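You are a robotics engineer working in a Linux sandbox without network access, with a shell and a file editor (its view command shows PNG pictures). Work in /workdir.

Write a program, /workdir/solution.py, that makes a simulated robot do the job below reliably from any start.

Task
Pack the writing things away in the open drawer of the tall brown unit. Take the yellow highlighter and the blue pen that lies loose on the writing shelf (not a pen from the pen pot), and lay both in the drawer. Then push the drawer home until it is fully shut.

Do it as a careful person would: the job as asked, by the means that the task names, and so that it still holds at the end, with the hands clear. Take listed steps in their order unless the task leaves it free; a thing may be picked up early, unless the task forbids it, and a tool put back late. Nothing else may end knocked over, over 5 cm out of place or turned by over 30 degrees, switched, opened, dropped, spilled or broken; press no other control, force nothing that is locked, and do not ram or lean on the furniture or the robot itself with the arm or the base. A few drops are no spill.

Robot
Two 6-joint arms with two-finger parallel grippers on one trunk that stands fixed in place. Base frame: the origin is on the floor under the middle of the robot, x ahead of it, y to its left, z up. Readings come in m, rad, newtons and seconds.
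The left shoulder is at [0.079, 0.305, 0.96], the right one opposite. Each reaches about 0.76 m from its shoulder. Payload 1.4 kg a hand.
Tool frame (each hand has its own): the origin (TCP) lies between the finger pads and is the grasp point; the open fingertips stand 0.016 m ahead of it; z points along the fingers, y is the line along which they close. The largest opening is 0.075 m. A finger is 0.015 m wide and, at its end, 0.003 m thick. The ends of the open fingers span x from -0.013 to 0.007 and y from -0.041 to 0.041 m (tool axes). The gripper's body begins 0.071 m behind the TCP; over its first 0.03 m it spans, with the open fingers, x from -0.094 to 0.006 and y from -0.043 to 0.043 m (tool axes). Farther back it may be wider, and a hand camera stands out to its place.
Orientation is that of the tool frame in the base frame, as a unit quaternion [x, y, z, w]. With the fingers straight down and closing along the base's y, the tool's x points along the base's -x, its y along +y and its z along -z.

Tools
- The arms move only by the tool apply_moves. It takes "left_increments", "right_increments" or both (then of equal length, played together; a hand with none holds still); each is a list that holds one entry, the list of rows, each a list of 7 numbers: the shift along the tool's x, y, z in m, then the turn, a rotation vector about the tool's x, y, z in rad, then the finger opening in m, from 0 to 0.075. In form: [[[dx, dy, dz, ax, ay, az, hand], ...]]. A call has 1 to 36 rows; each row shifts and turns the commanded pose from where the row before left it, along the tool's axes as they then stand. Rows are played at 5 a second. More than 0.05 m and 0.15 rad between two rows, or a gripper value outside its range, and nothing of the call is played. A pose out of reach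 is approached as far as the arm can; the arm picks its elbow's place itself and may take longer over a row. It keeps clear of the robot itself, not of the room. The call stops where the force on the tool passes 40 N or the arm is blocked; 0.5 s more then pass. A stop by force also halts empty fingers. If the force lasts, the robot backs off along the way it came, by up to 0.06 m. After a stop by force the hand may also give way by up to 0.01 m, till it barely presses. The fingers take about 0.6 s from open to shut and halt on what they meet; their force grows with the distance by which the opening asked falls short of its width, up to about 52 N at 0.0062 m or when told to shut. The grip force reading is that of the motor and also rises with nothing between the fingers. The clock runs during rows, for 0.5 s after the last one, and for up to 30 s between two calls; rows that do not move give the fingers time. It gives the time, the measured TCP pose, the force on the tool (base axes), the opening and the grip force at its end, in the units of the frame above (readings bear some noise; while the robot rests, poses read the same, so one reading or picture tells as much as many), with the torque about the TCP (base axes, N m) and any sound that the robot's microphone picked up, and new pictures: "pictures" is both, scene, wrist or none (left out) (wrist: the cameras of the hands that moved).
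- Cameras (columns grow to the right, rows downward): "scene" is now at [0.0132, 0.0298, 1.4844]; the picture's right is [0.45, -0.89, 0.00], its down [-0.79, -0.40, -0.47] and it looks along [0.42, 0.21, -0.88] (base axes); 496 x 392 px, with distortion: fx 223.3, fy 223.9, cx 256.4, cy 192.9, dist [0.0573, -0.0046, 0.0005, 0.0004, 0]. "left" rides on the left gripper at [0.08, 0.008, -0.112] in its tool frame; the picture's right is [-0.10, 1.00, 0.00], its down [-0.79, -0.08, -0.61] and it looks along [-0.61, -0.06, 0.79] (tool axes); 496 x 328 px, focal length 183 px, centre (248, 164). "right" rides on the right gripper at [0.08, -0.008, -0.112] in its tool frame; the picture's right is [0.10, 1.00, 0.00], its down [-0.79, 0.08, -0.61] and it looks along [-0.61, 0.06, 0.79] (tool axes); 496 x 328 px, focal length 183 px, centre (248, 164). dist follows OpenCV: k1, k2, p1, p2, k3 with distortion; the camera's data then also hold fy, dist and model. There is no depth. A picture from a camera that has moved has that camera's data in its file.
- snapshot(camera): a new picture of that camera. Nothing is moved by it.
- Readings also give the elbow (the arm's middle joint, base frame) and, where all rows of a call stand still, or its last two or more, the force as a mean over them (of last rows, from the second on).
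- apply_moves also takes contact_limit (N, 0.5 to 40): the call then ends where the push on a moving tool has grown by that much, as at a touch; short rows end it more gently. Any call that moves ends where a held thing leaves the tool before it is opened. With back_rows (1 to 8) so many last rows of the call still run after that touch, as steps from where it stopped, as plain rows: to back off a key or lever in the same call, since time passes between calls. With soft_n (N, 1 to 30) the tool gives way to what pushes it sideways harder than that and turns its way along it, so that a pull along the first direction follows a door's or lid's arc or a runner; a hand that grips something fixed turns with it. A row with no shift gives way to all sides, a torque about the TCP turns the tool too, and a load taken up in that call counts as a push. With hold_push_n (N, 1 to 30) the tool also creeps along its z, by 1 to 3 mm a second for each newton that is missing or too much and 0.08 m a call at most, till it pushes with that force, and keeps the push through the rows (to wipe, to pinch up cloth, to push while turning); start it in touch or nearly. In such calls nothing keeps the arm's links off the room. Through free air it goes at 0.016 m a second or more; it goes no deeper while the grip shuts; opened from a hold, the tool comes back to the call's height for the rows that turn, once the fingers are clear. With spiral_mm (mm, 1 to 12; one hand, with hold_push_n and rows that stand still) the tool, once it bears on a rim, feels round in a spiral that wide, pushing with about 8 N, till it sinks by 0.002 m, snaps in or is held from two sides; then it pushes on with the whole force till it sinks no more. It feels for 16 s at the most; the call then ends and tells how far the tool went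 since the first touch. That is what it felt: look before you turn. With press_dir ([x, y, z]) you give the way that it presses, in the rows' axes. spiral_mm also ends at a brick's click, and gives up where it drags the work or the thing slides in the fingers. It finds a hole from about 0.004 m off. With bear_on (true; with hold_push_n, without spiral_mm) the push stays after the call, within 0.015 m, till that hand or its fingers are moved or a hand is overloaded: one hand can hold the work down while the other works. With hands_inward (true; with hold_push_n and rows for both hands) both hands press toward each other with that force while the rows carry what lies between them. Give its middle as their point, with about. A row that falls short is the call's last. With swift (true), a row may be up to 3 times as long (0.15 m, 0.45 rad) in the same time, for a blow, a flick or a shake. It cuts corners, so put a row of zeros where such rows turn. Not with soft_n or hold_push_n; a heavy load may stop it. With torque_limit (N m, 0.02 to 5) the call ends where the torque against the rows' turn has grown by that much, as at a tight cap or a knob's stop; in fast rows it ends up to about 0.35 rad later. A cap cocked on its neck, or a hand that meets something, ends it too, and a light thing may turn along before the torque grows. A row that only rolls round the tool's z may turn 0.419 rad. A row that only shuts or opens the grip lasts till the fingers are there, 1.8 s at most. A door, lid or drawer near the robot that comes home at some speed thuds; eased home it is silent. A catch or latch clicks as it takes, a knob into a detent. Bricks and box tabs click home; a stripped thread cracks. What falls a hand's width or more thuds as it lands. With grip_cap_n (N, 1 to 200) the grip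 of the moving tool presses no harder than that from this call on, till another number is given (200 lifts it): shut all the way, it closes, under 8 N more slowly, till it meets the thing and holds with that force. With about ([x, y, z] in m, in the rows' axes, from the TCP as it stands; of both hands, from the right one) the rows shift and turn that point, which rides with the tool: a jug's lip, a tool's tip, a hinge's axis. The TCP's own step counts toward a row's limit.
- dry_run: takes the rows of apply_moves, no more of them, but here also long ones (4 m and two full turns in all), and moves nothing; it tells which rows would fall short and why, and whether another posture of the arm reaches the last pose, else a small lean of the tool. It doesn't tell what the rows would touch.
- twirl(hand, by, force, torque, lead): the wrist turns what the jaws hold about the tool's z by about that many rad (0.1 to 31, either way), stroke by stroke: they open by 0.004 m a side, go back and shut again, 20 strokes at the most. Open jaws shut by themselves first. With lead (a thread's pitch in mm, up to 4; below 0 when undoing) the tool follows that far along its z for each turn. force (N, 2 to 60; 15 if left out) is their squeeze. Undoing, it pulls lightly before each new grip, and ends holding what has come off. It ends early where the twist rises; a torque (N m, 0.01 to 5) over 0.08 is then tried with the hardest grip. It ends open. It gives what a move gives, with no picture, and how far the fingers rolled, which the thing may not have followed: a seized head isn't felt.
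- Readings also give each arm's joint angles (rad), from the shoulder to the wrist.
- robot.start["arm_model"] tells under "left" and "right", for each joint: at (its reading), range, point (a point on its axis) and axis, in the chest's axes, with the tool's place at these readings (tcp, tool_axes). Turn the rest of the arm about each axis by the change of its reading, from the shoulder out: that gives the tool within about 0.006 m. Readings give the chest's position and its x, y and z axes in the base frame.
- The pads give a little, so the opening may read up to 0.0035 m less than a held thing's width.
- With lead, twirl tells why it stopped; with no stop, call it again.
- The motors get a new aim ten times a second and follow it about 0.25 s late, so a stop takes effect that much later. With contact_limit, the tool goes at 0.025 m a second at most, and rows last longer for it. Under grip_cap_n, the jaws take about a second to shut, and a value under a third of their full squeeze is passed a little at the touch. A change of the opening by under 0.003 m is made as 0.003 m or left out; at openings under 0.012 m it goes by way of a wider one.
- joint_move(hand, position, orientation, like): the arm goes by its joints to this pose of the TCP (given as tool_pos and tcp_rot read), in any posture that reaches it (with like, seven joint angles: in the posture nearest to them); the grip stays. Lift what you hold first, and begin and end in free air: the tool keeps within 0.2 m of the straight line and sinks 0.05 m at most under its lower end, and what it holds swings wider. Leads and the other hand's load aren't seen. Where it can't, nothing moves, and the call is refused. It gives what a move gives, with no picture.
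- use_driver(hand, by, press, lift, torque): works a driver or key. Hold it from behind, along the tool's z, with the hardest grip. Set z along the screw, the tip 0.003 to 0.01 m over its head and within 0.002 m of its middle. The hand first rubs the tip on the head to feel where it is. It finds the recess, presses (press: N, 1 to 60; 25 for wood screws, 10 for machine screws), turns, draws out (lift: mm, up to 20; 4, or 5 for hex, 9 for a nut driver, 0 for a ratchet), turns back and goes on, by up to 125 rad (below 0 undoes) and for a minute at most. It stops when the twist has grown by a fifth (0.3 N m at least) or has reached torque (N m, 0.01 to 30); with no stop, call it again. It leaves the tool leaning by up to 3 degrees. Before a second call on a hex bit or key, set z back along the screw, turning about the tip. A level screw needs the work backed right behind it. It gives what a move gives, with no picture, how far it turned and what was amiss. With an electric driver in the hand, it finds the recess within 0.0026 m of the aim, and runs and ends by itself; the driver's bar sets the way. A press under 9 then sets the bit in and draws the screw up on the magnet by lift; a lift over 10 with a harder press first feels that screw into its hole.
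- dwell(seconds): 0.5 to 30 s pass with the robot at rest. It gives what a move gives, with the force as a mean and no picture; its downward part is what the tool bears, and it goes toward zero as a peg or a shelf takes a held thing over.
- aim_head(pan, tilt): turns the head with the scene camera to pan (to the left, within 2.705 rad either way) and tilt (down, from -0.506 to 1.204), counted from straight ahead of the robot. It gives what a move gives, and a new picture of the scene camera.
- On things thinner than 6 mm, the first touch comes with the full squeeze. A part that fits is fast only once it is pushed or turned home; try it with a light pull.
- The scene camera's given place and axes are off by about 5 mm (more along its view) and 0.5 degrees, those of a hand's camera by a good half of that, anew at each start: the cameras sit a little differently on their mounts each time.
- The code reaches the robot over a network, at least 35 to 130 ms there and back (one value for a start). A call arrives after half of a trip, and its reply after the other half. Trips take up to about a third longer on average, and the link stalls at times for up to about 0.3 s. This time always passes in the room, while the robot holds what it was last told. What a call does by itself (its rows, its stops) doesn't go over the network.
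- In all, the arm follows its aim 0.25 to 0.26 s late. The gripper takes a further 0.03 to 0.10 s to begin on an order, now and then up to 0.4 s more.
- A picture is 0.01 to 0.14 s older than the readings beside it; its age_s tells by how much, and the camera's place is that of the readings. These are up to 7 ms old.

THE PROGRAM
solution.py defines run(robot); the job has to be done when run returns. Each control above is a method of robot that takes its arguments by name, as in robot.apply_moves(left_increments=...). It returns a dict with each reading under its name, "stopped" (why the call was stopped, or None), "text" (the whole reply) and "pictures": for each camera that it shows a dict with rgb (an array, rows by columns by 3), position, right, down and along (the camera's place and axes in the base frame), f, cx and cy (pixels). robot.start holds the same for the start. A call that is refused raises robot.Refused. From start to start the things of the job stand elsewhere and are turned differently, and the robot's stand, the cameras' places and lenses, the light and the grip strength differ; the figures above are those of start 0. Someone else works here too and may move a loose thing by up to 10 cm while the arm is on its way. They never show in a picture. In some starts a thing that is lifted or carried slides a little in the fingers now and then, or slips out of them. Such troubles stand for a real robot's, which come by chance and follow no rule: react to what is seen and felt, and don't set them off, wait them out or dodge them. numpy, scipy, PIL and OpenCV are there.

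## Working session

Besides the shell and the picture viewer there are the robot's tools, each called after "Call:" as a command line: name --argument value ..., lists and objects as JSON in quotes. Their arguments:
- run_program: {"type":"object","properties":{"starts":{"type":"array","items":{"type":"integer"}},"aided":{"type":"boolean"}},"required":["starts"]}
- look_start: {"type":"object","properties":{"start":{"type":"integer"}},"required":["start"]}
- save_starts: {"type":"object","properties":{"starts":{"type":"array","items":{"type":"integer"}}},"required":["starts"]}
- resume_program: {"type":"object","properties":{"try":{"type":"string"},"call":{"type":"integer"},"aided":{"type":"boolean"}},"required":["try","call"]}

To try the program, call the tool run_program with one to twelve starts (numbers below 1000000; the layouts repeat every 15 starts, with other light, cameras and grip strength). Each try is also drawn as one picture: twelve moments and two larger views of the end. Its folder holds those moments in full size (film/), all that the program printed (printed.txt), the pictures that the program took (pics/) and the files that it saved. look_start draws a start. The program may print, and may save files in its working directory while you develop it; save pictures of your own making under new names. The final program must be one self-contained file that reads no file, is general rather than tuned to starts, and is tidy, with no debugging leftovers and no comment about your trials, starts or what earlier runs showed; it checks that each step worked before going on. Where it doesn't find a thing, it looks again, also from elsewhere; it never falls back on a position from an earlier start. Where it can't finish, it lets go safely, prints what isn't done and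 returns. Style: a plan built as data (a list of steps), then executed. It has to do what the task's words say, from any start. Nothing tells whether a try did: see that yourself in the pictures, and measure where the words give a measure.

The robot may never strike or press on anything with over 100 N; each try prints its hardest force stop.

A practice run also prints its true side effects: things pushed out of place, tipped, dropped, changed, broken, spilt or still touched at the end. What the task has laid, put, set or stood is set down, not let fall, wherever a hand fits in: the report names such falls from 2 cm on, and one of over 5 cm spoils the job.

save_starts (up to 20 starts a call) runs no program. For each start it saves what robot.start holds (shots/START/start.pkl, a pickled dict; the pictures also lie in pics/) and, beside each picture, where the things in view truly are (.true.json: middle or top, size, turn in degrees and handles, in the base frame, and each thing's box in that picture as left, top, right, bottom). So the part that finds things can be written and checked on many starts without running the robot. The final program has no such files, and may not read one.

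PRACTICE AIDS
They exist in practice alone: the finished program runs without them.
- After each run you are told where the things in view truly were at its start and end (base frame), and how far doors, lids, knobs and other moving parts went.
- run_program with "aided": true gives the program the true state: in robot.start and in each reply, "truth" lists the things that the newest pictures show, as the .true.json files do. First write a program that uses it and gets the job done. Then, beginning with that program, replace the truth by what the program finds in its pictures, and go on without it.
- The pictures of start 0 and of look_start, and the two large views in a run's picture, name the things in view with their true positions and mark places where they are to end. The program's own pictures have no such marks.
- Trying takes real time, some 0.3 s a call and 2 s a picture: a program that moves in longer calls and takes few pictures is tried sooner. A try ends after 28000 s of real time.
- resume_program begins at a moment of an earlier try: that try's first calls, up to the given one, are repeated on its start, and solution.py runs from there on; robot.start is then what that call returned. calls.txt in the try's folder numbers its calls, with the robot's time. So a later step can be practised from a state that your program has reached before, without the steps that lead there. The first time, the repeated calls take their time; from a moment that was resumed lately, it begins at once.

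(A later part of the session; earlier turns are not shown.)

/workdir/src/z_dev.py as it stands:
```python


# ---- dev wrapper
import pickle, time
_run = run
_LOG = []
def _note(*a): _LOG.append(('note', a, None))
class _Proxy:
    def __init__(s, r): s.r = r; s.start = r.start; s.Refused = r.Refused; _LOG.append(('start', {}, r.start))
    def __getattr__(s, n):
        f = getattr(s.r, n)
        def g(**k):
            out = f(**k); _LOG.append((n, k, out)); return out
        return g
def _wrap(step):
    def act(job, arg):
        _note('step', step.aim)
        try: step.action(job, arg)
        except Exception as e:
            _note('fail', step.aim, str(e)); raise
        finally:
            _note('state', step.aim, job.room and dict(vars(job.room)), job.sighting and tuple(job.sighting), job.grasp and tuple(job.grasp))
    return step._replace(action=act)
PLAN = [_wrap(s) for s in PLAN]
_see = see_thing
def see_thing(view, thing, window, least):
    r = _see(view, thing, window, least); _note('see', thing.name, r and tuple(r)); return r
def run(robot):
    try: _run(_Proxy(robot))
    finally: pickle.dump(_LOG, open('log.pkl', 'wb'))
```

View /workdir/view/a.png

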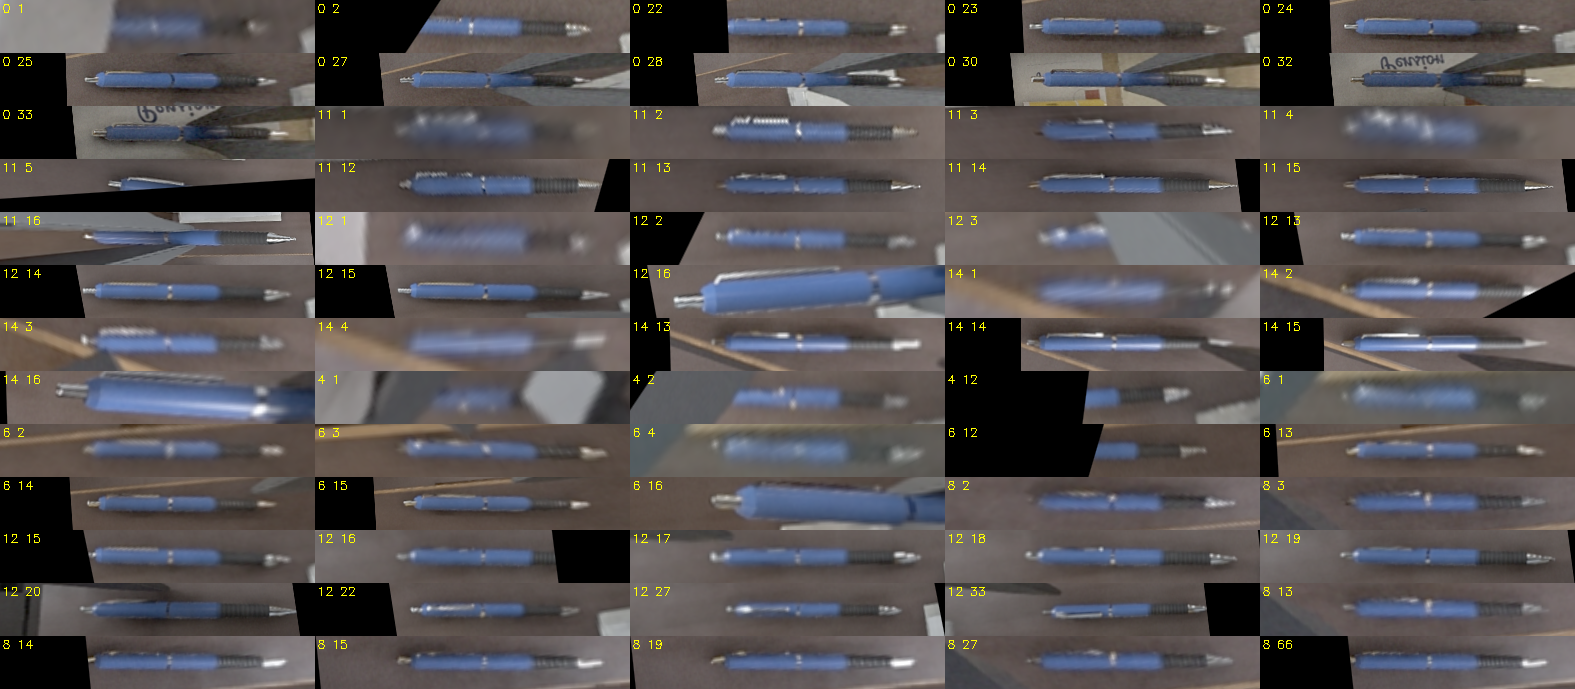

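```bash
cd /workdir && ls && wc -l src/*.py && cat build.sh && cat src/a_head.py src/b_vision.py
```

```text
base.py
bound.pkl
build.sh
fit1.py
fit2.py
fit3.py
fit4.py
geo.py
kin.py
lv.py
mont.py
pics
runs
shots
solution.py
src
start0
summ.py
tp.py
tv.py
tv2.py
tv3.py
view
   51 src/a_head.py
  121 src/b_vision.py
  195 src/c_space.py
  109 src/d_arm.py
  331 src/e_job.py
   30 src/z_dev.py
  837 total
#!/bin/bash
cd /workdir; cat src/[a-e]_*.py > solution.py; [ "$1" = dev ] && cat src/z_dev.py >> solution.py; python3 -c "import solution" && wc -l solution.py
"""Lay the highlighter and the loose pen in the open drawer, then push the drawer shut.

The head camera finds the drawer, which fixes the room frame: its origin is on the floor
under the middle of the drawer's slot, "depth" runs into the furniture and "side" to the left.
The left hand fetches each thing, guided by its own camera; the right hand shuts the drawer.
Lengths are in metres, angles in radians and forces in newtons.
"""
from collections import Counter, namedtuple
from itertools import product

import cv2
import numpy as np
from scipy.ndimage import gaussian_filter1d
from scipy.optimize import least_squares
from scipy.spatial.transform import Rotation

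DEG = np.pi / 180
UP = np.array([0.0, 0.0, 1.0])

# The furniture's dimensions.
SHELF_TOP = 0.72
PAPERS_TOP = 0.745
DRAWER_FLOOR = 0.735
DRAWER_RIM = 0.812
DRAWER_HALF_WIDTH = 0.185
DRAWER_WALL = 0.018
FRONT_BOTTOM, FRONT_TOP = 0.70, 0.83
UNIT_SIDE = 0.26
SHELF_DEPTH = 0.33
MUG_RADIUS, MUG_TOP = 0.054, 0.855

# The robot's dimensions.
ARM_BASE = {"left": np.array([0.06, 0.3, 0.0]), "right": np.array([0.06, -0.3, 0.0])}
SHOULDER_OUT, SHOULDER_HEIGHT = 0.02, 0.96
UPPER_ARM, FOREARM, FOREARM_CRANK, WRIST_LINK = 0.264, 0.2522, 0.24, 0.074
PITCH_RANGE, ROLL_RANGE = 1.53, 2.05
PLATE = np.array([[-0.08, -0.431, 0.79], [0.16, 0.431, 0.862]])
WRIST = np.array([-0.044, 0.0, -0.166])
PINCH = np.array([-0.003, 0.0, 0.009])
FINGERTIP = 0.016
FINGERS_DOWN = np.diag([-1.0, 1.0, -1.0])


class Failed(Exception):
    """A step did not work."""


def level(angle):
    """The level unit vector at this angle from the base's x."""
    return np.stack([np.cos(angle), np.sin(angle), np.zeros_like(angle)], axis=-1)


# ---------------------------------------------------------------------------- seeing

Bar = namedtuple("Bar", "centre angle length width contrast", defaults=[0.0])


def project(picture, points):
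    """Pixel columns and rows of points in the base frame; -1 where the lens can't see them."""
    axes = np.array([picture["right"], picture["down"], picture["along"]])
    x, y, z = np.moveaxis((points - picture["position"]) @ axes.T, -1, 0)
    x, y = x / np.maximum(z, 1e-3), y / np.maximum(z, 1e-3)
    k1, k2, p1, p2, k3 = picture.get("dist", np.zeros(5))
    r2 = x * x + y * y
    gain = 1 + r2 * (k1 + r2 * (k2 + r2 * k3))
    column = picture["f"] * (x * gain + 2 * p1 * x * y + p2 * (r2 + 2 * x * x)) + picture["cx"]
    row = picture.get("fy", picture["f"]) * (y * gain + 2 * p2 * x * y + p1 * (r2 + 2 * y * y)) + picture["cy"]
    seen = (z > 0.01) & (r2 < 4)
    return np.where(seen, column, -1).astype(np.float32), np.where(seen, row, -1).astype(np.float32)


def top_view(picture, values, centre, angle, along, across):
    """A per-pixel map as it lies on the level plane through centre; columns run along angle."""
    points = centre + along[None, :, None] * level(angle) + across[:, None, None] * level(angle + 90 * DEG)
    return cv2.remap(values, *project(picture, points), cv2.INTER_LINEAR)


def ticks(half, step):
    """Evenly spaced offsets from -half to half."""
    count = int(round(half / step))
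    return np.arange(-count, count + 1) * step


def log_colours(picture, grey_points):
    """Log red, green and blue, balanced on points of the robot's own grey surfaces."""
    logs = np.log(cv2.GaussianBlur(picture["rgb"].astype(np.float32), (0, 0), 0.6) + 10)
    column, row = project(picture, grey_points)
    seen = (column >= 0) & (column < logs.shape[1]) & (row >= 0) & (row < logs.shape[0])
    samples = logs[row[seen].astype(int), column[seen].astype(int)] if seen.any() else logs.reshape(-1, 3)
    cast = np.median(samples - samples.mean(axis=1, keepdims=True), axis=0)
    return np.moveaxis(logs - cast, -1, 0)


def vivid_yellow(red, green, blue):
    return np.maximum(green - blue - np.abs(red - green) - 0.1, 0)


def vivid_blue(red, green, blue):
    return np.maximum(blue - np.maximum(red, (red + green) / 2) - 0.05, 0)


def pale_wood(red, green, blue):
    return np.clip(green - np.median(green), 0, 0.7) * np.clip((red + green - 2 * blue) / 0.5, 0, 1) / 0.7


def cream_glaze(red, green, blue):
    return np.clip((green - blue - 0.15) / 0.15, 0, 1) * np.clip((green - np.median(green) + 0.3) / 0.3, 0, 1)


def mean_over(view, patch):
    """The mean of a view under a patch, for every place of the patch."""
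    return cv2.filter2D(view, -1, patch.astype(np.float32) / patch.sum())


def spot_bar(picture, values, window, length, width, step):
    """The level bar of this size in the window that stands out most from all four sides."""
    reach = length / 2 + 14 * step
    along, across = ticks(window.length / 2 + reach, step), ticks(window.width / 2 + reach, step)
    view = top_view(picture, values, window.centre, window.angle, along, across)
    inside = np.outer(np.abs(across) <= window.width / 2, np.abs(along) <= window.length / 2)
    x, y = np.meshgrid(*[ticks(np.hypot(reach, width / 2), step)] * 2)
    found = []
    for turn in np.arange(0, 180, 5) * DEG:
        u, v = x * np.cos(turn) + y * np.sin(turn), y * np.cos(turn) - x * np.sin(turn)
        beside, between = np.abs(u) <= length / 2, np.abs(v) <= max(width / 2 - step, step)
        flanks = [beside & (np.abs(sign * v - width / 2 - 3.5 * step) <= 2 * step) for sign in (-1, 1)]
        ends = [between & (np.abs(sign * u - length / 2 - 9 * step) <= 5 * step) for sign in (-1, 1)]
        around = np.max([mean_over(view, patch) for patch in flanks + ends], axis=0)
        contrast = np.where(inside, mean_over(view, beside & between) - around, -np.inf)
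        row, column = np.unravel_index(contrast.argmax(), contrast.shape)
        centre = window.centre + along[column] * level(window.angle) + across[row] * level(window.angle + 90 * DEG)
        found.append(Bar(centre, window.angle + turn, length, width, float(contrast[row, column])))
    return max(found, key=lambda bar: bar.contrast)


def spot_upright(picture, values, window, height, radius):
    """The foot of the upright round thing in the window: what fills its outline at all heights."""
    step = 0.004
    along, across = ticks(window.length / 2, step), ticks(window.width / 2, step)
    views = [top_view(picture, values, window.centre + share * height * UP, window.angle, along, across)
             for share in (0, 0.5, 1)]
    disc = np.hypot(*np.meshgrid(*[ticks(radius, step)] * 2)) <= radius
    filled = mean_over(np.min(views, axis=0), disc)
    rows, columns = np.nonzero(filled >= 0.9 * filled.max())
    centre = (window.centre + np.median(along[columns]) * level(window.angle)
              + np.median(across[rows]) * level(window.angle + 90 * DEG))
    return Bar(centre, 0.0, 2 * radius, 2 * radius, float(filled.max()))


def edge_pair(profile, offsets, size, blur):
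    """Where a profile steps up near -size / 2 and down near size / 2, and how sharply."""
    slope = gaussian_filter1d(profile, blur, order=1)
    play = offsets[-1] - size / 2
    rise = np.where(offsets < min(play - size / 2, 0), slope, -np.inf).argmax()
    fall = np.where(offsets > max(size / 2 - play, 0), slope, np.inf).argmin()
    return offsets[rise], offsets[fall], slope[rise] - slope[fall]


def outline_bar(picture, values, bar, play, step):
    """Refine a bar's place, angle and size on its four edges, each up to play away."""
    along, across = ticks(bar.length / 2 + play[0], step), ticks(bar.width / 2 + play[1], step)
    fits = []
    for angle in bar.angle + ticks(8, 0.5) * DEG:
        view = top_view(picture, values, bar.centre, angle, along, across)
        near, far, sharpness = edge_pair(view[:, np.abs(along) < 0.42 * bar.length].mean(axis=1),
                                         across, bar.width, 1.5)
        fits.append((sharpness, angle, near, far, view))
    _, angle, near, far, view = max(fits, key=lambda fit: fit[0])
    tail, head, _ = edge_pair(view[(across >= near) & (across <= far)].mean(axis=0), along, bar.length, 4)
    centre = bar.centre + (tail + head) / 2 * level(angle) + (near + far) / 2 * level(angle + 90 * DEG)
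    return Bar(centre, angle, head - tail, far - near, bar.contrast)
```

```bash
cd /workdir && cat src/c_space.py src/d_arm.py
```

```text
# ---------------------------------------------------------------------------- the room and the arms in it


class Room:
    """The furniture's frame, and the boxes in it that the arms keep away from."""

    def __init__(self, origin, angle, gap):
        self.origin, self.angle, self.gap = origin, angle, gap
        self.axes = np.array([level(angle), level(angle + 90 * DEG), UP])
        self.mug = None
        inner, outer = DRAWER_HALF_WIDTH, DRAWER_HALF_WIDTH + DRAWER_WALL
        boxes = [  # least corner, greatest corner, wanted distance, whether a touch is ruled out
            ((0, -2, 0), (1, UNIT_SIDE, 2), 0.05, True),                                     # tall unit
            ((-0.026, -0.04, 0.88), (0, 0.04, 1.04), 0.04, True),                            # its handles
            ((SHELF_DEPTH + 0.03, 0, 0), (1, 2, 2), 0.05, True),                             # wall
            ((0.15, 0, 1.28), (1, 2, 2), 0.04, True),                                        # wall cupboard
            ((-gap - DRAWER_WALL, -0.215, FRONT_BOTTOM), (0.01 - gap, 0.215, FRONT_TOP), 0.04, True),
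            ((-gap, inner, FRONT_BOTTOM), (0, outer, DRAWER_RIM), 0.03, True),
            ((-gap, -outer, FRONT_BOTTOM), (0, -inner, DRAWER_RIM), 0.03, True),
            ((0.02, 0.68, 0), (1, 2, 0.80), 0.03, False),                                    # letter tray
            ((0.135, 0.59, 0), (1, 2, 0.85), 0.03, False),                                   # glassware
            ((0.24, 0.53, 0), (1, 2, 0.90), 0.03, False),                                    # pen pot
        ]
        self.low, self.high, self.wanted, self.firm = (np.array(column) for column in zip(*boxes))

    def place(self, depth, side, height):
        return self.origin + np.array([depth, side, height]) @ self.axes

    def local(self, points):
        return (points - self.origin) @ self.axes.T

    def shelf_window(self, height):
        return Bar(self.place(SHELF_DEPTH / 2 - 0.005, UNIT_SIDE + 0.3, height), self.angle, SHELF_DEPTH, 0.6)

    def drawer_window(self, height):
        return Bar(self.place(-self.gap / 2, 0, height), self.angle, self.gap, 2 * DRAWER_HALF_WIDTH)


def strung(*rods):
    """Balls (x, y, z, radius) strung along rods, each given by its two ends and its radius."""
    balls = []
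    for start, end, radius in rods:
        count = int(np.linalg.norm(np.subtract(end, start)) / max(radius, 0.015)) + 2
        balls += [[*centre, radius] for centre in np.linspace(start, end, count)]
    return np.array(balls)


HAND = strung(
    *[((0, 0.016 * y, 0.008), (0.003, 0.034 * y, -0.053), 0.008) for y in (-1, 1)],          # fingers
    *[((-0.004, 0.018 * y, 0.011), (-0.078, 0.038 * y, -0.055), 0.005) for y in (-1, 1)],
    *[((0.002, 0.036 * y, -0.062), (-0.088, 0.036 * y, -0.062), 0.011) for y in (-1, 1)],    # their rail
    *[((x, -0.03, -0.062), (x, 0.03, -0.062), 0.014) for x in (-0.003, -0.085)],
    ((-0.044, 0, -0.08), (-0.044, 0, -0.166), 0.037),                                        # motor
    ((-0.02, 0.008, -0.134), (0.09, 0.008, -0.125), 0.01),                                   # camera
    ((0.08, 0.008, -0.12), (0.087, 0.008, -0.132), 0.018),
)


def hand_rotation(heading, pitch, lean):
    """The tool's axes with the camera behind, the fingers tipped ahead by pitch and to the left by lean."""
    angles = np.stack(np.broadcast_arrays(heading, lean, -pitch), axis=-1)
    return Rotation.from_euler("ZXY", angles).as_matrix() @ FINGERS_DOWN


def posture_of(hand, position, rotation):
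    """A tool pose as swing, radius and height of the wrist, then pitch, lean and roll at the wrist."""
    x, y, z = np.moveaxis(position + rotation @ WRIST - ARM_BASE[hand], -1, 0)
    swing = np.arctan2(y, x)
    relative = Rotation.from_rotvec(-swing[..., None] * UP) * Rotation.from_matrix(rotation @ FINGERS_DOWN)
    return np.concatenate([np.stack([swing, np.hypot(x, y), z], axis=-1), relative.as_euler("YXZ") * [-1, 1, 1]], -1)


def pose_of(hand, postures):
    """The tool positions and rotations of these postures."""
    swing, radius, height = postures[:, :1], postures[:, 1:2], postures[:, 2:3]
    turn = Rotation.from_rotvec(swing * UP) * Rotation.from_euler("YXZ", postures[:, 3:] * [-1, 1, 1])
    rotation = turn.as_matrix() @ FINGERS_DOWN
    return ARM_BASE[hand] + radius * level(swing[:, 0]) + height * UP - rotation @ WRIST, rotation


def between(path, count):
    """The path with each leg cut into count pieces."""
    share = np.linspace(0, 1, count, endpoint=False)[None, :, None]
    return np.r_[(path[:-1, None] * (1 - share) + path[1:, None] * share).reshape(-1, 6), path[-1:]]


def box_distance(points, low, high):
    beyond = np.maximum(low - points, points - high)
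    return np.linalg.norm(np.maximum(beyond, 0), axis=-1) + np.minimum(beyond.max(axis=-1), 0)


def rod_distance(points, start, end):
    span = end - start
    share = np.clip(((points - start) * span).sum(-1) / (span * span).sum(-1), 0, 1)
    return np.linalg.norm(points - start - share[..., None] * span, axis=-1)


class Planner:
    """Rates one arm's postures by their distance from the robot itself and the room, and plans with that."""

    WEIGHTS = np.array([0.3, 1, 1, 0.2, 0.2, 0.08])

    def __init__(self, hand, room, balls):
        self.hand, self.room, self.balls = hand, room, balls

    def linkage(self, postures):
        """Shoulder, elbow and the two wrist joints, and how far the arm is from the ends of its range."""
        swing, radius, height, pitch, _, roll = postures.T
        out = radius - WRIST_LINK * np.sin(pitch) - SHOULDER_OUT
        up = height + WRIST_LINK * np.cos(pitch) - SHOULDER_HEIGHT
        span, slope = np.hypot(out, up), np.arctan2(out, up)
        upper = slope - np.arccos(np.clip((span**2 + UPPER_ARM**2 - FOREARM**2) / (2 * span * UPPER_ARM), -1, 1))
        lower = slope + np.arccos(np.clip((span**2 + FOREARM**2 - UPPER_ARM**2) / (2 * span * FOREARM), -1, 1))
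        joints = [ARM_BASE[self.hand] + (SHOULDER_OUT + x)[:, None] * level(swing) + (SHOULDER_HEIGHT + z)[:, None] * UP
                  for x, z in [(0 * out, 0 * up), (UPPER_ARM * np.sin(upper), UPPER_ARM * np.cos(upper)), (out, up),
                               (radius - SHOULDER_OUT, height - SHOULDER_HEIGHT)]]
        spare = [UPPER_ARM + FOREARM - span, 0.1 * (ROLL_RANGE - np.abs(roll)),
                 0.1 * (PITCH_RANGE - np.abs(np.pi - pitch - lower - FOREARM_CRANK))]
        return [joint[:, None] for joint in joints], spare

    def distances(self, postures):
        """Distance to each obstacle per posture, the distance wanted, and whether a touch is ruled out."""
        position, rotation = pose_of(self.hand, postures)
        centres, radii = position[:, None] + self.balls[:, :3] @ rotation.transpose(0, 2, 1), self.balls[:, 3]
        (shoulder, elbow, wrist_top, wrist), spare = self.linkage(postures)
        base = ARM_BASE[self.hand] + PLATE[1, 2] * UP
        own = [box_distance(centres, *PLATE), rod_distance(centres, shoulder, elbow) - 0.044,
               rod_distance(centres, base, base + 0.1 * UP) - 0.042,
               box_distance(centres, base - [0.04, 0.1, 0], base + [0.04, 0.1, 0.02])]
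        gaps = np.stack(spare + [(gap - radii).min(axis=1) for gap in own], axis=1)
        wanted, firm = np.full(gaps.shape[1], 0.02), np.full(gaps.shape[1], True)
        if self.room is None:
            return gaps, wanted, firm
        links = [wrist + (wrist_top - wrist) * share for share in (0.5, 1)]
        links += [wrist_top + (elbow - wrist_top) * share for share in (0.15, 0.3, 0.5, 0.75, 1)]
        centres, radii = np.concatenate([centres, *links], axis=1), np.r_[radii, [0.05] * len(links)]
        room = self.room
        boxes = box_distance(room.local(centres)[:, None], room.low[:, None], room.high[:, None]) - radii
        gaps, wanted, firm = np.c_[gaps, boxes.min(axis=2)], np.r_[wanted, room.wanted], np.r_[firm, room.firm]
        if room.mug is None:
            return gaps, wanted, firm
        beyond = np.stack([np.linalg.norm((centres - room.mug)[..., :2], axis=-1), centres[..., 2]], axis=-1)
        mug = box_distance(beyond, -1, np.array([MUG_RADIUS, MUG_TOP])) - radii
        return np.c_[gaps, mug.min(axis=1)], np.r_[wanted, 0.035], np.r_[firm, False]

    def strain(self, postures):
        """Per posture and obstacle: 0 at the wanted distance, growing steeply toward a touch."""
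        gaps, wanted, firm = self.distances(postures)
        return np.maximum(1 - gaps / wanted, 0) ** 2 * np.where(firm, 1.5, 1)

    def clear(self, postures):
        gaps, _, firm = self.distances(postures)
        return gaps[:, firm].min(axis=1) > 0.002

    def best(self, position, rotation, heights, dislike):
        """Indices of the tool poses that are clear at all these heights, the roomiest and best liked first."""
        cost, clear = dislike.copy(), True
        for height in heights:
            postures = posture_of(self.hand, position * [1, 1, 0] + height * UP, rotation)
            cost += (self.strain(postures) ** 2).sum(axis=1) / len(heights)
            clear = clear & self.clear(postures)
        return [index for index in np.argsort(cost) if clear[index]]

    def ease(self, posture):
        """The nearest posture with room around it."""
        def misfit(other):
            return np.r_[(other - posture) * self.WEIGHTS * 5, self.strain(other[None])[0]]
        return least_squares(misfit, posture, x_scale=0.02 / self.WEIGHTS, max_nfev=30).x

    def routes(self, start, goal):
        """Clear paths from start to goal, each bent away from obstacles out of another first guess."""
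        straight = np.linspace(start, goal, 6)
        guesses = [straight]
        for roll in (-1, 1):
            tucked = straight.copy()
            tucked[1:-1, 2] = np.maximum(tucked[1:-1, 2], 1.09)
            tucked[2:-2, [1, 5]] = 0.2, roll
            guesses.append(tucked)

        def path_of(inner):
            return np.vstack([start, inner.reshape(-1, 6), goal])

        def misfit(inner):
            path = path_of(inner)
            sag = np.maximum(min(start[2], goal[2]) - path[:, 2], 0)
            return np.r_[(np.diff(path, axis=0) * self.WEIGHTS).ravel(), 20 * sag,
                         0.3 * self.strain(between(path, 6)).ravel()]

        scale = np.tile(0.02 / self.WEIGHTS, 4)
        fits = [least_squares(misfit, guess[1:-1].ravel(), x_scale=scale, ftol=0.01, max_nfev=30)
                for guess in (guesses if self.strain(between(straight, 6)).max() > 1 else guesses[:1])]
        paths = [path_of(fit.x) for fit in sorted(fits, key=lambda fit: fit.cost)]
        return [path for path in paths if self.clear(between(path, 12)[8:]).all()]


# ---------------------------------------------------------------------------- moving


class Arm:
    """One arm: its readings, and moves that are checked before and after they are played."""

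    def __init__(self, job, name):
        self.job, self.name = job, name
        self.opening = 0.032
        self.balls = HAND

    @property
    def position(self):
        return np.array(self.job.reading[f"{self.name}_tool_pos"])

    @property
    def rotation(self):
        return Rotation.from_quat(self.job.reading[f"{self.name}_tcp_rot"]).as_matrix()

    @property
    def posture(self):
        return posture_of(self.name, self.position, self.rotation)

    @property
    def planner(self):
        return Planner(self.name, self.job.room, self.balls)

    def rows(self, path, step):
        """Increments that follow a path of postures at an even pace."""
        fine = between(path, 12)
        position, rotation = pose_of(self.name, fine)
        turns = Rotation.from_matrix(rotation[:-1].transpose(0, 2, 1) @ rotation[1:]).magnitude()
        effort = np.r_[0, np.cumsum(np.maximum(np.linalg.norm(np.diff(position, axis=0), axis=1), turns / 4) / step)]
        marks = np.linspace(0, effort[-1], int(effort[-1]) + 2)
        position, rotation = pose_of(self.name, np.stack([np.interp(marks, effort, row) for row in fine.T], axis=1))
        shifts = np.einsum("nji,nj->ni", rotation[:-1], np.diff(position, axis=0))
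        turns = Rotation.from_matrix(rotation[:-1].transpose(0, 2, 1) @ rotation[1:]).as_rotvec()
        return np.c_[shifts, turns, np.full(len(shifts), self.opening)].tolist()

    def play(self, rows, **options):
        """Play rows; tells why they were stopped, if they were."""
        for first in range(0, len(rows), 36):
            self.job.reading = self.job.robot.apply_moves(**{f"{self.name}_increments": [rows[first:first + 36]]},
                                                          **options)
            if self.job.reading["stopped"]:
                return self.job.reading["stopped"]
        return None

    def reaches(self, path):
        """Whether the robot itself rates the whole path as in reach."""
        step = 0.03
        while len(rows := self.rows(path, step)) > 36:
            step *= 1.3
        return "fall short" not in self.job.robot.dry_run(**{f"{self.name}_increments": [rows]})["text"]

    def go(self, goal, step=0.03):
        """Move to a posture by a clear route, and make sure of having got there."""
        path = next((path for path in self.planner.routes(self.posture, goal) if self.reaches(path)), None)
        if path is None:
            raise Failed(f"the {self.name} arm finds no clear way")
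        stopped = self.play(self.rows(path, step) + [[0] * 6 + [self.opening]])
        if stopped or np.linalg.norm(self.position - pose_of(self.name, goal[None])[0]) > 0.025:
            raise Failed(f"the {self.name} arm did not arrive ({stopped or 'it fell short'})")

    def slide(self, position, rotation=None, step=0.01, **options):
        """Move the tool along a straight line; tells why it was stopped, if it was."""
        start, end = self.rotation, self.rotation if rotation is None else rotation
        share = np.linspace(0, 1, 7)[:, None]
        turned = start @ Rotation.from_rotvec(share * Rotation.from_matrix(start.T @ end).as_rotvec()).as_matrix()
        path = posture_of(self.name, self.position + share * (position - self.position), turned)
        return self.play(self.rows(path, step), **options)

    def rise(self, height):
        """Move straight up to at least this height."""
        if self.position[2] < height:
            self.slide(self.position * [1, 1, 0] + height * UP)

    def touch_down(self, support):
        """Sink until the fingertips bear on something, at the lowest on a support of this height.

        The joints' friction can end a guarded move in free air, so a stop above that support
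        only counts once a firmer try gains nothing.
        """
        spot = self.position * [1, 1, 0]
        for limit in (6, 9, 9, 12, 12):
            before = self.position[2]
            self.slide(spot + (support + FINGERTIP - 0.012) * UP, step=0.003, contact_limit=limit)
            if self.position[2] < support + FINGERTIP + 0.005 or (limit > 6 and before - self.position[2] < 0.0015):
                break

    def set_fingers(self, opening):
        self.opening = opening
        self.play([[0] * 6 + [opening]] * 4)

    def holds(self, thing):
        return self.opening == 0 and -0.007 < self.job.reading[f"{self.name}_grip_width"] - thing.width < 0.003

    def load(self, thing, offset):
        """Count a thing as part of the hand, with its middle this far along the tool's x."""
        ends = PINCH + np.outer([offset - thing.length / 2, offset + thing.length / 2], [1, 0, 0])
        self.balls = np.r_[HAND, strung((*ends, thing.width / 2))]

    def look(self):
        """A new picture of the hand's camera, and its balanced colours."""
        picture = self.job.robot.snapshot(camera=self.name)["pictures"][self.name]
        rail = np.array(list(product([0], ticks(0.03, 0.005), ticks(0.015, 0.005) - 0.075)))
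        return picture, log_colours(picture, self.position + rail @ self.rotation.T)
```

```bash
cd /workdir && cat src/e_job.py src/z_dev.py && cat lv.py
```

```text
# ---------------------------------------------------------------------------- the steps

# colour and coloured: the map that shows the thing and the length of its coloured part;
# lead: how far its middle lies from that part's middle, toward its black end;
# opening: of the fingers around it; slot: its depth in the drawer.
Thing = namedtuple("Thing", "name length width colour coloured lead opening slot")
HIGHLIGHTER = Thing("highlighter", 0.122, 0.017, vivid_yellow, 0.11, 0.0, 0.038, -0.068)
PEN = Thing("pen", 0.142, 0.011, vivid_blue, 0.08, 0.021, 0.032, -0.106)

Grasp = namedtuple("Grasp", "position rotation pitch")

PARKED = {"left": posture_of("left", np.array([0.10, 0.52, 0.96]), hand_rotation(50 * DEG, 0, 0)),
          "right": posture_of("right", np.array([0.24, -0.42, 1.0]), hand_rotation(-30 * DEG, 0, 0))}
HEAD_VIEWS = [(0.4, 0.95), (0.0, 0.95), (0.8, 0.95), (0.4, 0.75)]
LOOKOUTS = [(0.02, 0.42, 0), (0.03, 0.55, -70), (0.05, 0.62, 60), (0.15, 0.42, 0), (-0.09, 0.1, -90)]
LYING = 0.738
HOVER, HALFWAY, CLOSE = 0.885, 0.825, 0.785
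FAINT, PLAIN = 0.12, 0.25


class Job:
    """The robot, and what is known so far."""

    def __init__(self, robot):
        self.robot, self.reading = robot, robot.start
        self.left, self.right = Arm(self, "left"), Arm(self, "right")
        self.room = self.sighting = self.grasp = None

    def look(self, pan, tilt):
        """A new picture of the head's camera, and its balanced colours."""
        self.reading = self.robot.aim_head(pan=pan, tilt=tilt)
        picture = self.reading["pictures"]["scene"]
        plate = np.array(list(product(ticks(0.05, 0.02) + 0.09, ticks(0.16, 0.02), [PLATE[1, 2]])))
        return picture, log_colours(picture, plate)


def see_drawer(picture, colours):
    """The room frame from the open drawer's pale inside, or None."""
    rough = spot_bar(picture, pale_wood(*colours), Bar(np.array([0.55, 0.05, FRONT_TOP]), 0.0, 0.5, 0.7),
                     0.40, 0.185, 0.006)
    bar = outline_bar(picture, colours[1], rough, (0.04, 0.035), 0.002)
    if bar.contrast < PLAIN or abs(bar.length - 2 * (DRAWER_HALF_WIDTH + DRAWER_WALL)) > 0.03:
        return None
    angle = bar.angle % np.pi - 90 * DEG
    side = level(angle + 90 * DEG)
    ray = bar.centre - picture["position"]
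    rim_shift = ray * (DRAWER_RIM - FRONT_TOP) / ray[2] @ side
    return Room((bar.centre + bar.width / 2 * level(angle) + rim_shift * side) * [1, 1, 0], angle, bar.width)


def see_thing(view, thing, window, least):
    """The thing's middle and direction in the window, pointing to its darker end, or None."""
    picture, colours = view
    values = thing.colour(*colours)
    rough = spot_bar(picture, values, window, thing.coloured, thing.width, 0.003)
    if rough.contrast < least:
        return None
    bar = outline_bar(picture, values, rough, (0.025, 0.012), 0.001)
    beyond = bar.length / 2 + 0.014 + ticks(0.01, 0.002)
    ahead, behind = (top_view(picture, colours[0], bar.centre, bar.angle, sign * beyond, ticks(0.002, 0.001))
                     for sign in (1, -1))
    angle = bar.angle + np.pi * (np.median(behind) < np.median(ahead))
    return bar._replace(centre=bar.centre + thing.lead * level(angle), angle=angle)


def park(job, hand):
    """Take a hand out of the way and out of the head camera's view."""
    arm = getattr(job, hand)
    arm.rise(CLOSE)
    arm.go(PARKED[hand])


def glimpse_drawer(job, _):
    """Place the furniture roughly, if the drawer already shows, so that the left arm can keep off it."""
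    job.room = see_drawer(*job.look(*HEAD_VIEWS[0]))


def survey(job, _):
    """Measure the drawer, and the mug that stands close to the things."""
    for head in HEAD_VIEWS:
        picture, colours = job.look(*head)
        room = see_drawer(picture, colours)
        if room:
            mug = spot_upright(picture, cream_glaze(*colours), room.shelf_window(SHELF_TOP),
                               MUG_TOP - SHELF_TOP, MUG_RADIUS)
            room.mug = mug.centre if mug.contrast > PLAIN else None
            job.room = room
            return
    raise Failed("no open drawer is in view")


def shelf_views(job):
    """Pictures of the shelf from one place after another."""
    arm, room = job.left, job.room
    park(job, "left")
    yield job.look(*HEAD_VIEWS[0])
    yield arm.look()
    for depth, side, heading in LOOKOUTS:
        rotation = hand_rotation(room.angle + heading * DEG, 10 * DEG, 0)
        arm.go(arm.planner.ease(posture_of("left", room.place(depth, side, 0.93), rotation)))
        yield arm.look()
        yield job.look(*HEAD_VIEWS[0])


def find(job, thing):
    """Find where the thing lies now."""
    arm, room = job.left, job.room
    if arm.holds(thing):
        put_back(job)
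    arm.opening, arm.balls = thing.opening, HAND
    for view in shelf_views(job):
        for window in (room.shelf_window(LYING), room.drawer_window(LYING)):
            job.sighting = see_thing(view, thing, window, FAINT)
            if job.sighting:
                return
    raise Failed(f"the {thing.name} is nowhere in view")


def choose_grasp(arm, sighting):
    """The pinch across the thing that leaves the hand most room, and is close to its middle and upright."""
    flip, pitch, lean, shift = np.array(list(product(
        (0, np.pi), np.arange(-15, 21, 5) * DEG, ticks(12, 3) * DEG, ticks(0.03, 0.01)))).T
    rotation = hand_rotation(sighting.angle + flip, pitch, lean)
    position = sighting.centre + shift[:, None] * level(sighting.angle) - rotation @ PINCH
    turn = np.abs(posture_of(arm.name, position, rotation)[:, 5] - arm.posture[5])
    dislike = 0.3 * (pitch - 10 * DEG) ** 2 + 1.5 * lean**2 + 60 * shift**2 + 0.02 * turn
    ranked = arm.planner.best(position, rotation, (SHELF_TOP + FINGERTIP, PAPERS_TOP + FINGERTIP, CLOSE), dislike)
    if not ranked:
        raise Failed("the hand has no room to grip there")
    return Grasp(position[ranked[0]] * [1, 1, 0], rotation[ranked[0]], pitch[ranked[0]])


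def approach(job, thing):
    """Come down over the thing in stages, looking at each, and begin anew if it has shifted."""
    arm, stages, stage = job.left, (HOVER, HALFWAY, CLOSE), 0
    for _ in range(4 * len(stages)):
        grasp = choose_grasp(arm, job.sighting)
        goal = posture_of("left", grasp.position + stages[stage] * UP, grasp.rotation)
        arm.go(arm.planner.ease(goal) if stages[stage] > CLOSE else goal, step=0.015 if stage else 0.03)
        before, seen = job.sighting, see_thing(arm.look(), thing, job.sighting._replace(length=0.26, width=0.26), PLAIN)
        if seen is None:
            raise Failed(f"the {thing.name} is not where it was seen")
        job.sighting = seen
        shifted = np.linalg.norm(seen.centre - before.centre) > 0.03 or abs(np.sin(seen.angle - before.angle)) > 0.25
        stage = 0 if shifted else stage + 1
        if stage == len(stages):
            return
    raise Failed(f"the {thing.name} does not lie still")


def grip(job, thing):
    """Set the fingers down on both sides of the thing, close them and lift it."""
    arm = job.left
    job.grasp = grasp = choose_grasp(arm, job.sighting)
    arm.go(posture_of("left", grasp.position + (CLOSE - 0.005) * UP, grasp.rotation), step=0.008)
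    arm.touch_down(SHELF_TOP)
    pinch = arm.position + arm.rotation @ PINCH
    seen = see_thing(arm.look(), thing, job.sighting._replace(centre=pinch, length=0.12, width=0.06), PLAIN)
    if seen is None or abs((pinch - seen.centre) @ level(seen.angle + 90 * DEG)) > (thing.opening - thing.width) / 2:
        raise Failed(f"the {thing.name} is not between the fingers")
    arm.slide(arm.position + (thing.width - 0.009) / 2 * UP)
    arm.set_fingers(0)
    if arm.holds(thing):
        arm.load(thing, (seen.centre - pinch) @ arm.rotation[:, 0])
        arm.rise(CLOSE + 0.005)
    if not arm.holds(thing):
        arm.set_fingers(thing.opening)
        raise Failed(f"the fingers did not keep hold of the {thing.name}")


def choose_place(job, thing):
    """The pose in the thing's slot that lays it level, parallel to the drawer's front, with most room."""
    room = job.room
    side, tilt, lean = np.array(list(product(np.arange(0, 0.11, 0.01), ticks(6, 2) * DEG, ticks(14, 2) * DEG))).T
    rotation = hand_rotation(room.angle - 90 * DEG, job.grasp.pitch + tilt, lean)
    position = room.place(thing.slot, 0, 0) + side[:, None] * room.axes[1] - rotation @ PINCH
    dislike = 15 * tilt**2 + lean**2 + 10 * (side - 0.06) ** 2
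    ranked = job.left.planner.best(position, rotation, (DRAWER_FLOOR + FINGERTIP, CLOSE), dislike)
    if not ranked:
        raise Failed("the hand has no room in the drawer")
    return position[ranked[0]] * [1, 1, 0], rotation[ranked[0]]


def hover_over_drawer(job, position, rotation):
    job.left.go(job.left.planner.ease(posture_of("left", position + HOVER * UP, rotation)))


def carry(job, thing):
    """Bring the thing over the drawer, and see how it sits in the fingers now."""
    arm = job.left
    hover_over_drawer(job, *choose_place(job, thing))
    pinch = arm.position + arm.rotation @ PINCH
    seen = see_thing(arm.look(), thing, Bar(pinch, job.room.angle, 0.02, 0.14), FAINT)
    if seen is None or not arm.holds(thing):
        raise Failed(f"the {thing.name} is no longer in the fingers")
    arm.load(thing, (seen.centre - pinch) @ arm.rotation[:, 0])


def release(arm, opening):
    arm.set_fingers(opening)
    arm.balls = HAND
    arm.rise(CLOSE + 0.01)


def lay(job, thing):
    """Set the thing down on the drawer's floor and let go."""
    arm = job.left
    position, rotation = choose_place(job, thing)
    arm.go(posture_of("left", position + CLOSE * UP, rotation), step=0.012)
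    arm.touch_down(DRAWER_FLOOR)
    if arm.position[2] > DRAWER_FLOOR + FINGERTIP + 0.014:
        arm.rise(HALFWAY)
        raise Failed("the hand does not get down to the drawer's floor")
    release(arm, thing.width + 0.012)
    hover_over_drawer(job, position, rotation)


def confirm(job, things):
    """See from above that these things lie inside the drawer."""
    view = job.left.look()
    for thing in things:
        if see_thing(view, thing, job.room.drawer_window(DRAWER_FLOOR + thing.width / 2), FAINT) is None:
            raise Failed(f"the {thing.name} is not seen in the drawer")


def put_back(job):
    """Set what the left hand holds down where it was taken."""
    arm = job.left
    arm.go(posture_of("left", job.grasp.position + CLOSE * UP, job.grasp.rotation))
    arm.touch_down(SHELF_TOP)
    release(arm, 0.032)


def push_home(job, _):
    """Push the drawer's front with the shut fingertips, beside its handle, until it gives no more."""
    arm, room = job.right, job.room
    arm.opening = 0
    side, height = 0.085, 0.775
    start, home = room.place(-room.gap - 0.07, side, height), room.place(-FINGERTIP - 0.003, side, height)
    pitch = np.arange(40, 71, 3) * DEG
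    rotation = hand_rotation(room.angle, pitch, 0)
    ranked = arm.planner.best(np.tile(start, (len(pitch), 1)), rotation, (height,), 0.2 * (pitch - 70 * DEG) ** 2)
    if not ranked:
        raise Failed("the hand has no room in front of the drawer")
    arm.go(posture_of("right", start, rotation[ranked[0]]))
    level_push = hand_rotation(room.angle, 70 * DEG, 0)
    arm.slide(home - 0.1 * room.axes[0], level_push, step=0.005, contact_limit=25)
    for limit in (22, 25, 30, 35, 40):
        before = room.local(arm.position)[0]
        stopped = arm.slide(home + 0.045 * room.axes[0], level_push, step=0.003, contact_limit=limit)
        depth = room.local(arm.position)[0]
        shut = bool(stopped) and depth - before < 0.002 and depth > room.local(home)[0] - 0.025
        if shut:
            break
    arm.slide(arm.position - 0.08 * room.axes[0])
    if not shut:
        raise Failed("the drawer does not come home")


def confirm_shut(job, _):
    """See that none of the drawer's pale inside shows."""
    picture, colours = job.look(*HEAD_VIEWS[0])
    window = job.room.drawer_window(FRONT_TOP)
    view = top_view(picture, pale_wood(*colours), window.centre, window.angle,
                    ticks(window.length / 2 + 0.01, 0.003), ticks(window.width / 2, 0.005))
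    if np.median(view, axis=0).max() > PLAIN:
        raise Failed("the drawer still stands open")


# ---------------------------------------------------------------------------- the plan

# back: the aim of the step to go back to when this one fails; None tries the same step again.
Step = namedtuple("Step", "aim action argument back", defaults=[None, None])
TRIES = 4


def packing(thing):
    search = f"find the {thing.name}"
    return [Step(search, find, thing),
            Step(f"bring the hand over the {thing.name}", approach, thing, search),
            Step(f"pick up the {thing.name}", grip, thing, search),
            Step(f"carry the {thing.name} to the drawer", carry, thing, search),
            Step(f"lay the {thing.name} in the drawer", lay, thing, f"carry the {thing.name} to the drawer"),
            Step(f"see the {thing.name} in the drawer", confirm, [thing], search)]


PLAN = [
    Step("take the right hand out of the view", park, "right"),
    Step("look for the furniture", glimpse_drawer),
    Step("take the left hand out of the view", park, "left"),
    Step("measure the drawer", survey),
    *packing(HIGHLIGHTER),
    *packing(PEN),
    Step("see both things in the drawer", confirm, [HIGHLIGHTER, PEN]),
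    Step("take the left hand away", park, "left"),
    Step("push the drawer home", push_home),
    Step("take the right hand away", park, "right"),
    Step("see that the drawer is shut", confirm_shut, None, "push the drawer home"),
]


def give_up(job):
    """Set down whatever is held, and take both hands away as far as that can be done."""
    clearing = [Step("take the left hand away", park, "left"), Step("take the right hand away", park, "right")]
    for step in clearing:
        try:
            if job.left.holds(HIGHLIGHTER) or job.left.holds(PEN):
                put_back(job)
            step.action(job, step.argument)
        except (Failed, job.robot.Refused) as error:
            print(f"Could not {step.aim}: {error}.")


def run(robot):
    job, failures, index = Job(robot), Counter(), 0
    aims = [step.aim for step in PLAN]
    while index < len(PLAN):
        step = PLAN[index]
        try:
            step.action(job, step.argument)
            index += 1
        except (Failed, robot.Refused) as error:
            print(f"Could not {step.aim}: {error}.")
            failures[step.aim] += 1
            if failures[step.aim] == TRIES:
                give_up(job)
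                print("Not done: " + "; ".join(aims[index:]) + ".")
                return
            index = aims.index(step.back or step.aim)
    print("Done: the highlighter and the pen lie in the drawer, and it is shut.")


# ---- dev wrapper
import pickle, time
_run = run
_LOG = []
def _note(*a): _LOG.append(('note', a, None))
class _Proxy:
    def __init__(s, r): s.r = r; s.start = r.start; s.Refused = r.Refused; _LOG.append(('start', {}, r.start))
    def __getattr__(s, n):
        f = getattr(s.r, n)
        def g(**k):
            out = f(**k); _LOG.append((n, k, out)); return out
        return g
def _wrap(step):
    def act(job, arg):
        _note('step', step.aim)
        try: step.action(job, arg)
        except Exception as e:
            _note('fail', step.aim, str(e)); raise
        finally:
            _note('state', step.aim, job.room and dict(vars(job.room)), job.sighting and tuple(job.sighting), job.grasp and tuple(job.grasp))
    return step._replace(action=act)
PLAN = [_wrap(s) for s in PLAN]
_see = see_thing
def see_thing(view, thing, window, least):
    r = _see(view, thing, window, least); _note('see', thing.name, r and tuple(r)); return r
def run(robot):
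    try: _run(_Proxy(robot))
    finally: pickle.dump(_LOG, open('log.pkl', 'wb'))
import pickle,sys,re,glob,numpy as np
from geo import toR,toB
for f in 'a_head b_vision c_space'.split(): exec(open(f'src/{f}.py').read())
np.set_printoptions(precision=3,suppress=True,linewidth=200)
def loc(s,p): return toR(s,p)-[0.224,0,0]
def things(r):
    tr=r.get('truth') or []
    return {t['name']:t for t in (tr['things'] if isinstance(tr,dict) else tr) if t['name'] in('pen','highlighter') and t.get('tilt',0)<45 or t['name']=='desk unit bottom drawer'}
def show(f,pat='',nmax=1000):
    s=int(re.search(r'start(\d+)',f)[1]); L=pickle.load(open(f+'/log.pkl','rb')); T={}; n=0; step=''; out=[]
    for name,k,r in L:
        if name=='note':
            if k[0]=='step': step=k[1]; line='== '+step
            elif k[0]=='see':
                line=f'   see {k[1]} '
                if k[2]:
                    c,a,Ln,W,co=k[2]; line+=f'{loc(s,c)} ang {a/DEG%360:.0f} L {Ln:.3f} W {W:.3f} c {co:.2f}'
                    if k[1] in T: t=T[k[1]]; line+=f' true {loc(s,t["centre"])} {t["yaw"]}'
            elif k[0]=='state':
                if 'measure' not in k[1] and 'furn' not in k[1]: continue
                line='   room '+(f'{loc(s,k[2]["origin"])} {k[2]["angle"]/DEG:.1f} gap {k[2]["gap"]:.3f} mug {None if k[2]["mug"] is None else loc(s,k[2]["mug"])}' if k[2] else 'None')
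            else: line='   '+str(k)
        else:
            if name!='start': n+=1
            T.update(things(r)); line=None
            if name=='dry_run' and 'short' in r['text']: line=f'{n} DRY '+r['text'][:150]
            if name=='apply_moves':
                h='left' if 'left_increments' in k else 'right'; R=Rotation.from_quat(r[h+'_tcp_rot']).as_matrix()
                e=Rotation.from_matrix(R@FINGERS_DOWN).as_euler('ZXY')/DEG
                line=f'{n} {h[0]} t{r["clock"]:.0f} rows {len(k[h+"_increments"][0])} {loc(s,r[h+"_tool_pos"])} head {e[0]:.0f} lean {e[1]:.0f} pitch {-e[2]:.0f} w {r[h+"_grip_width"]:.4f} F {r[h+"_ft_force"]} {k.get("contact_limit","")} {(r["stopped"] or "")[:90].replace("the force on the tool changed by as much as was asked","touch")} {r.get("heard","")}'
        if line and re.search(pat,step): out.append(line)
    print('\n'.join(out[:nmax]))
if __name__=='__main__': show(glob.glob(f'runs/{sys.argv[1]}')[0],*(sys.argv[2:3]),*map(int,sys.argv[3:4]))
```

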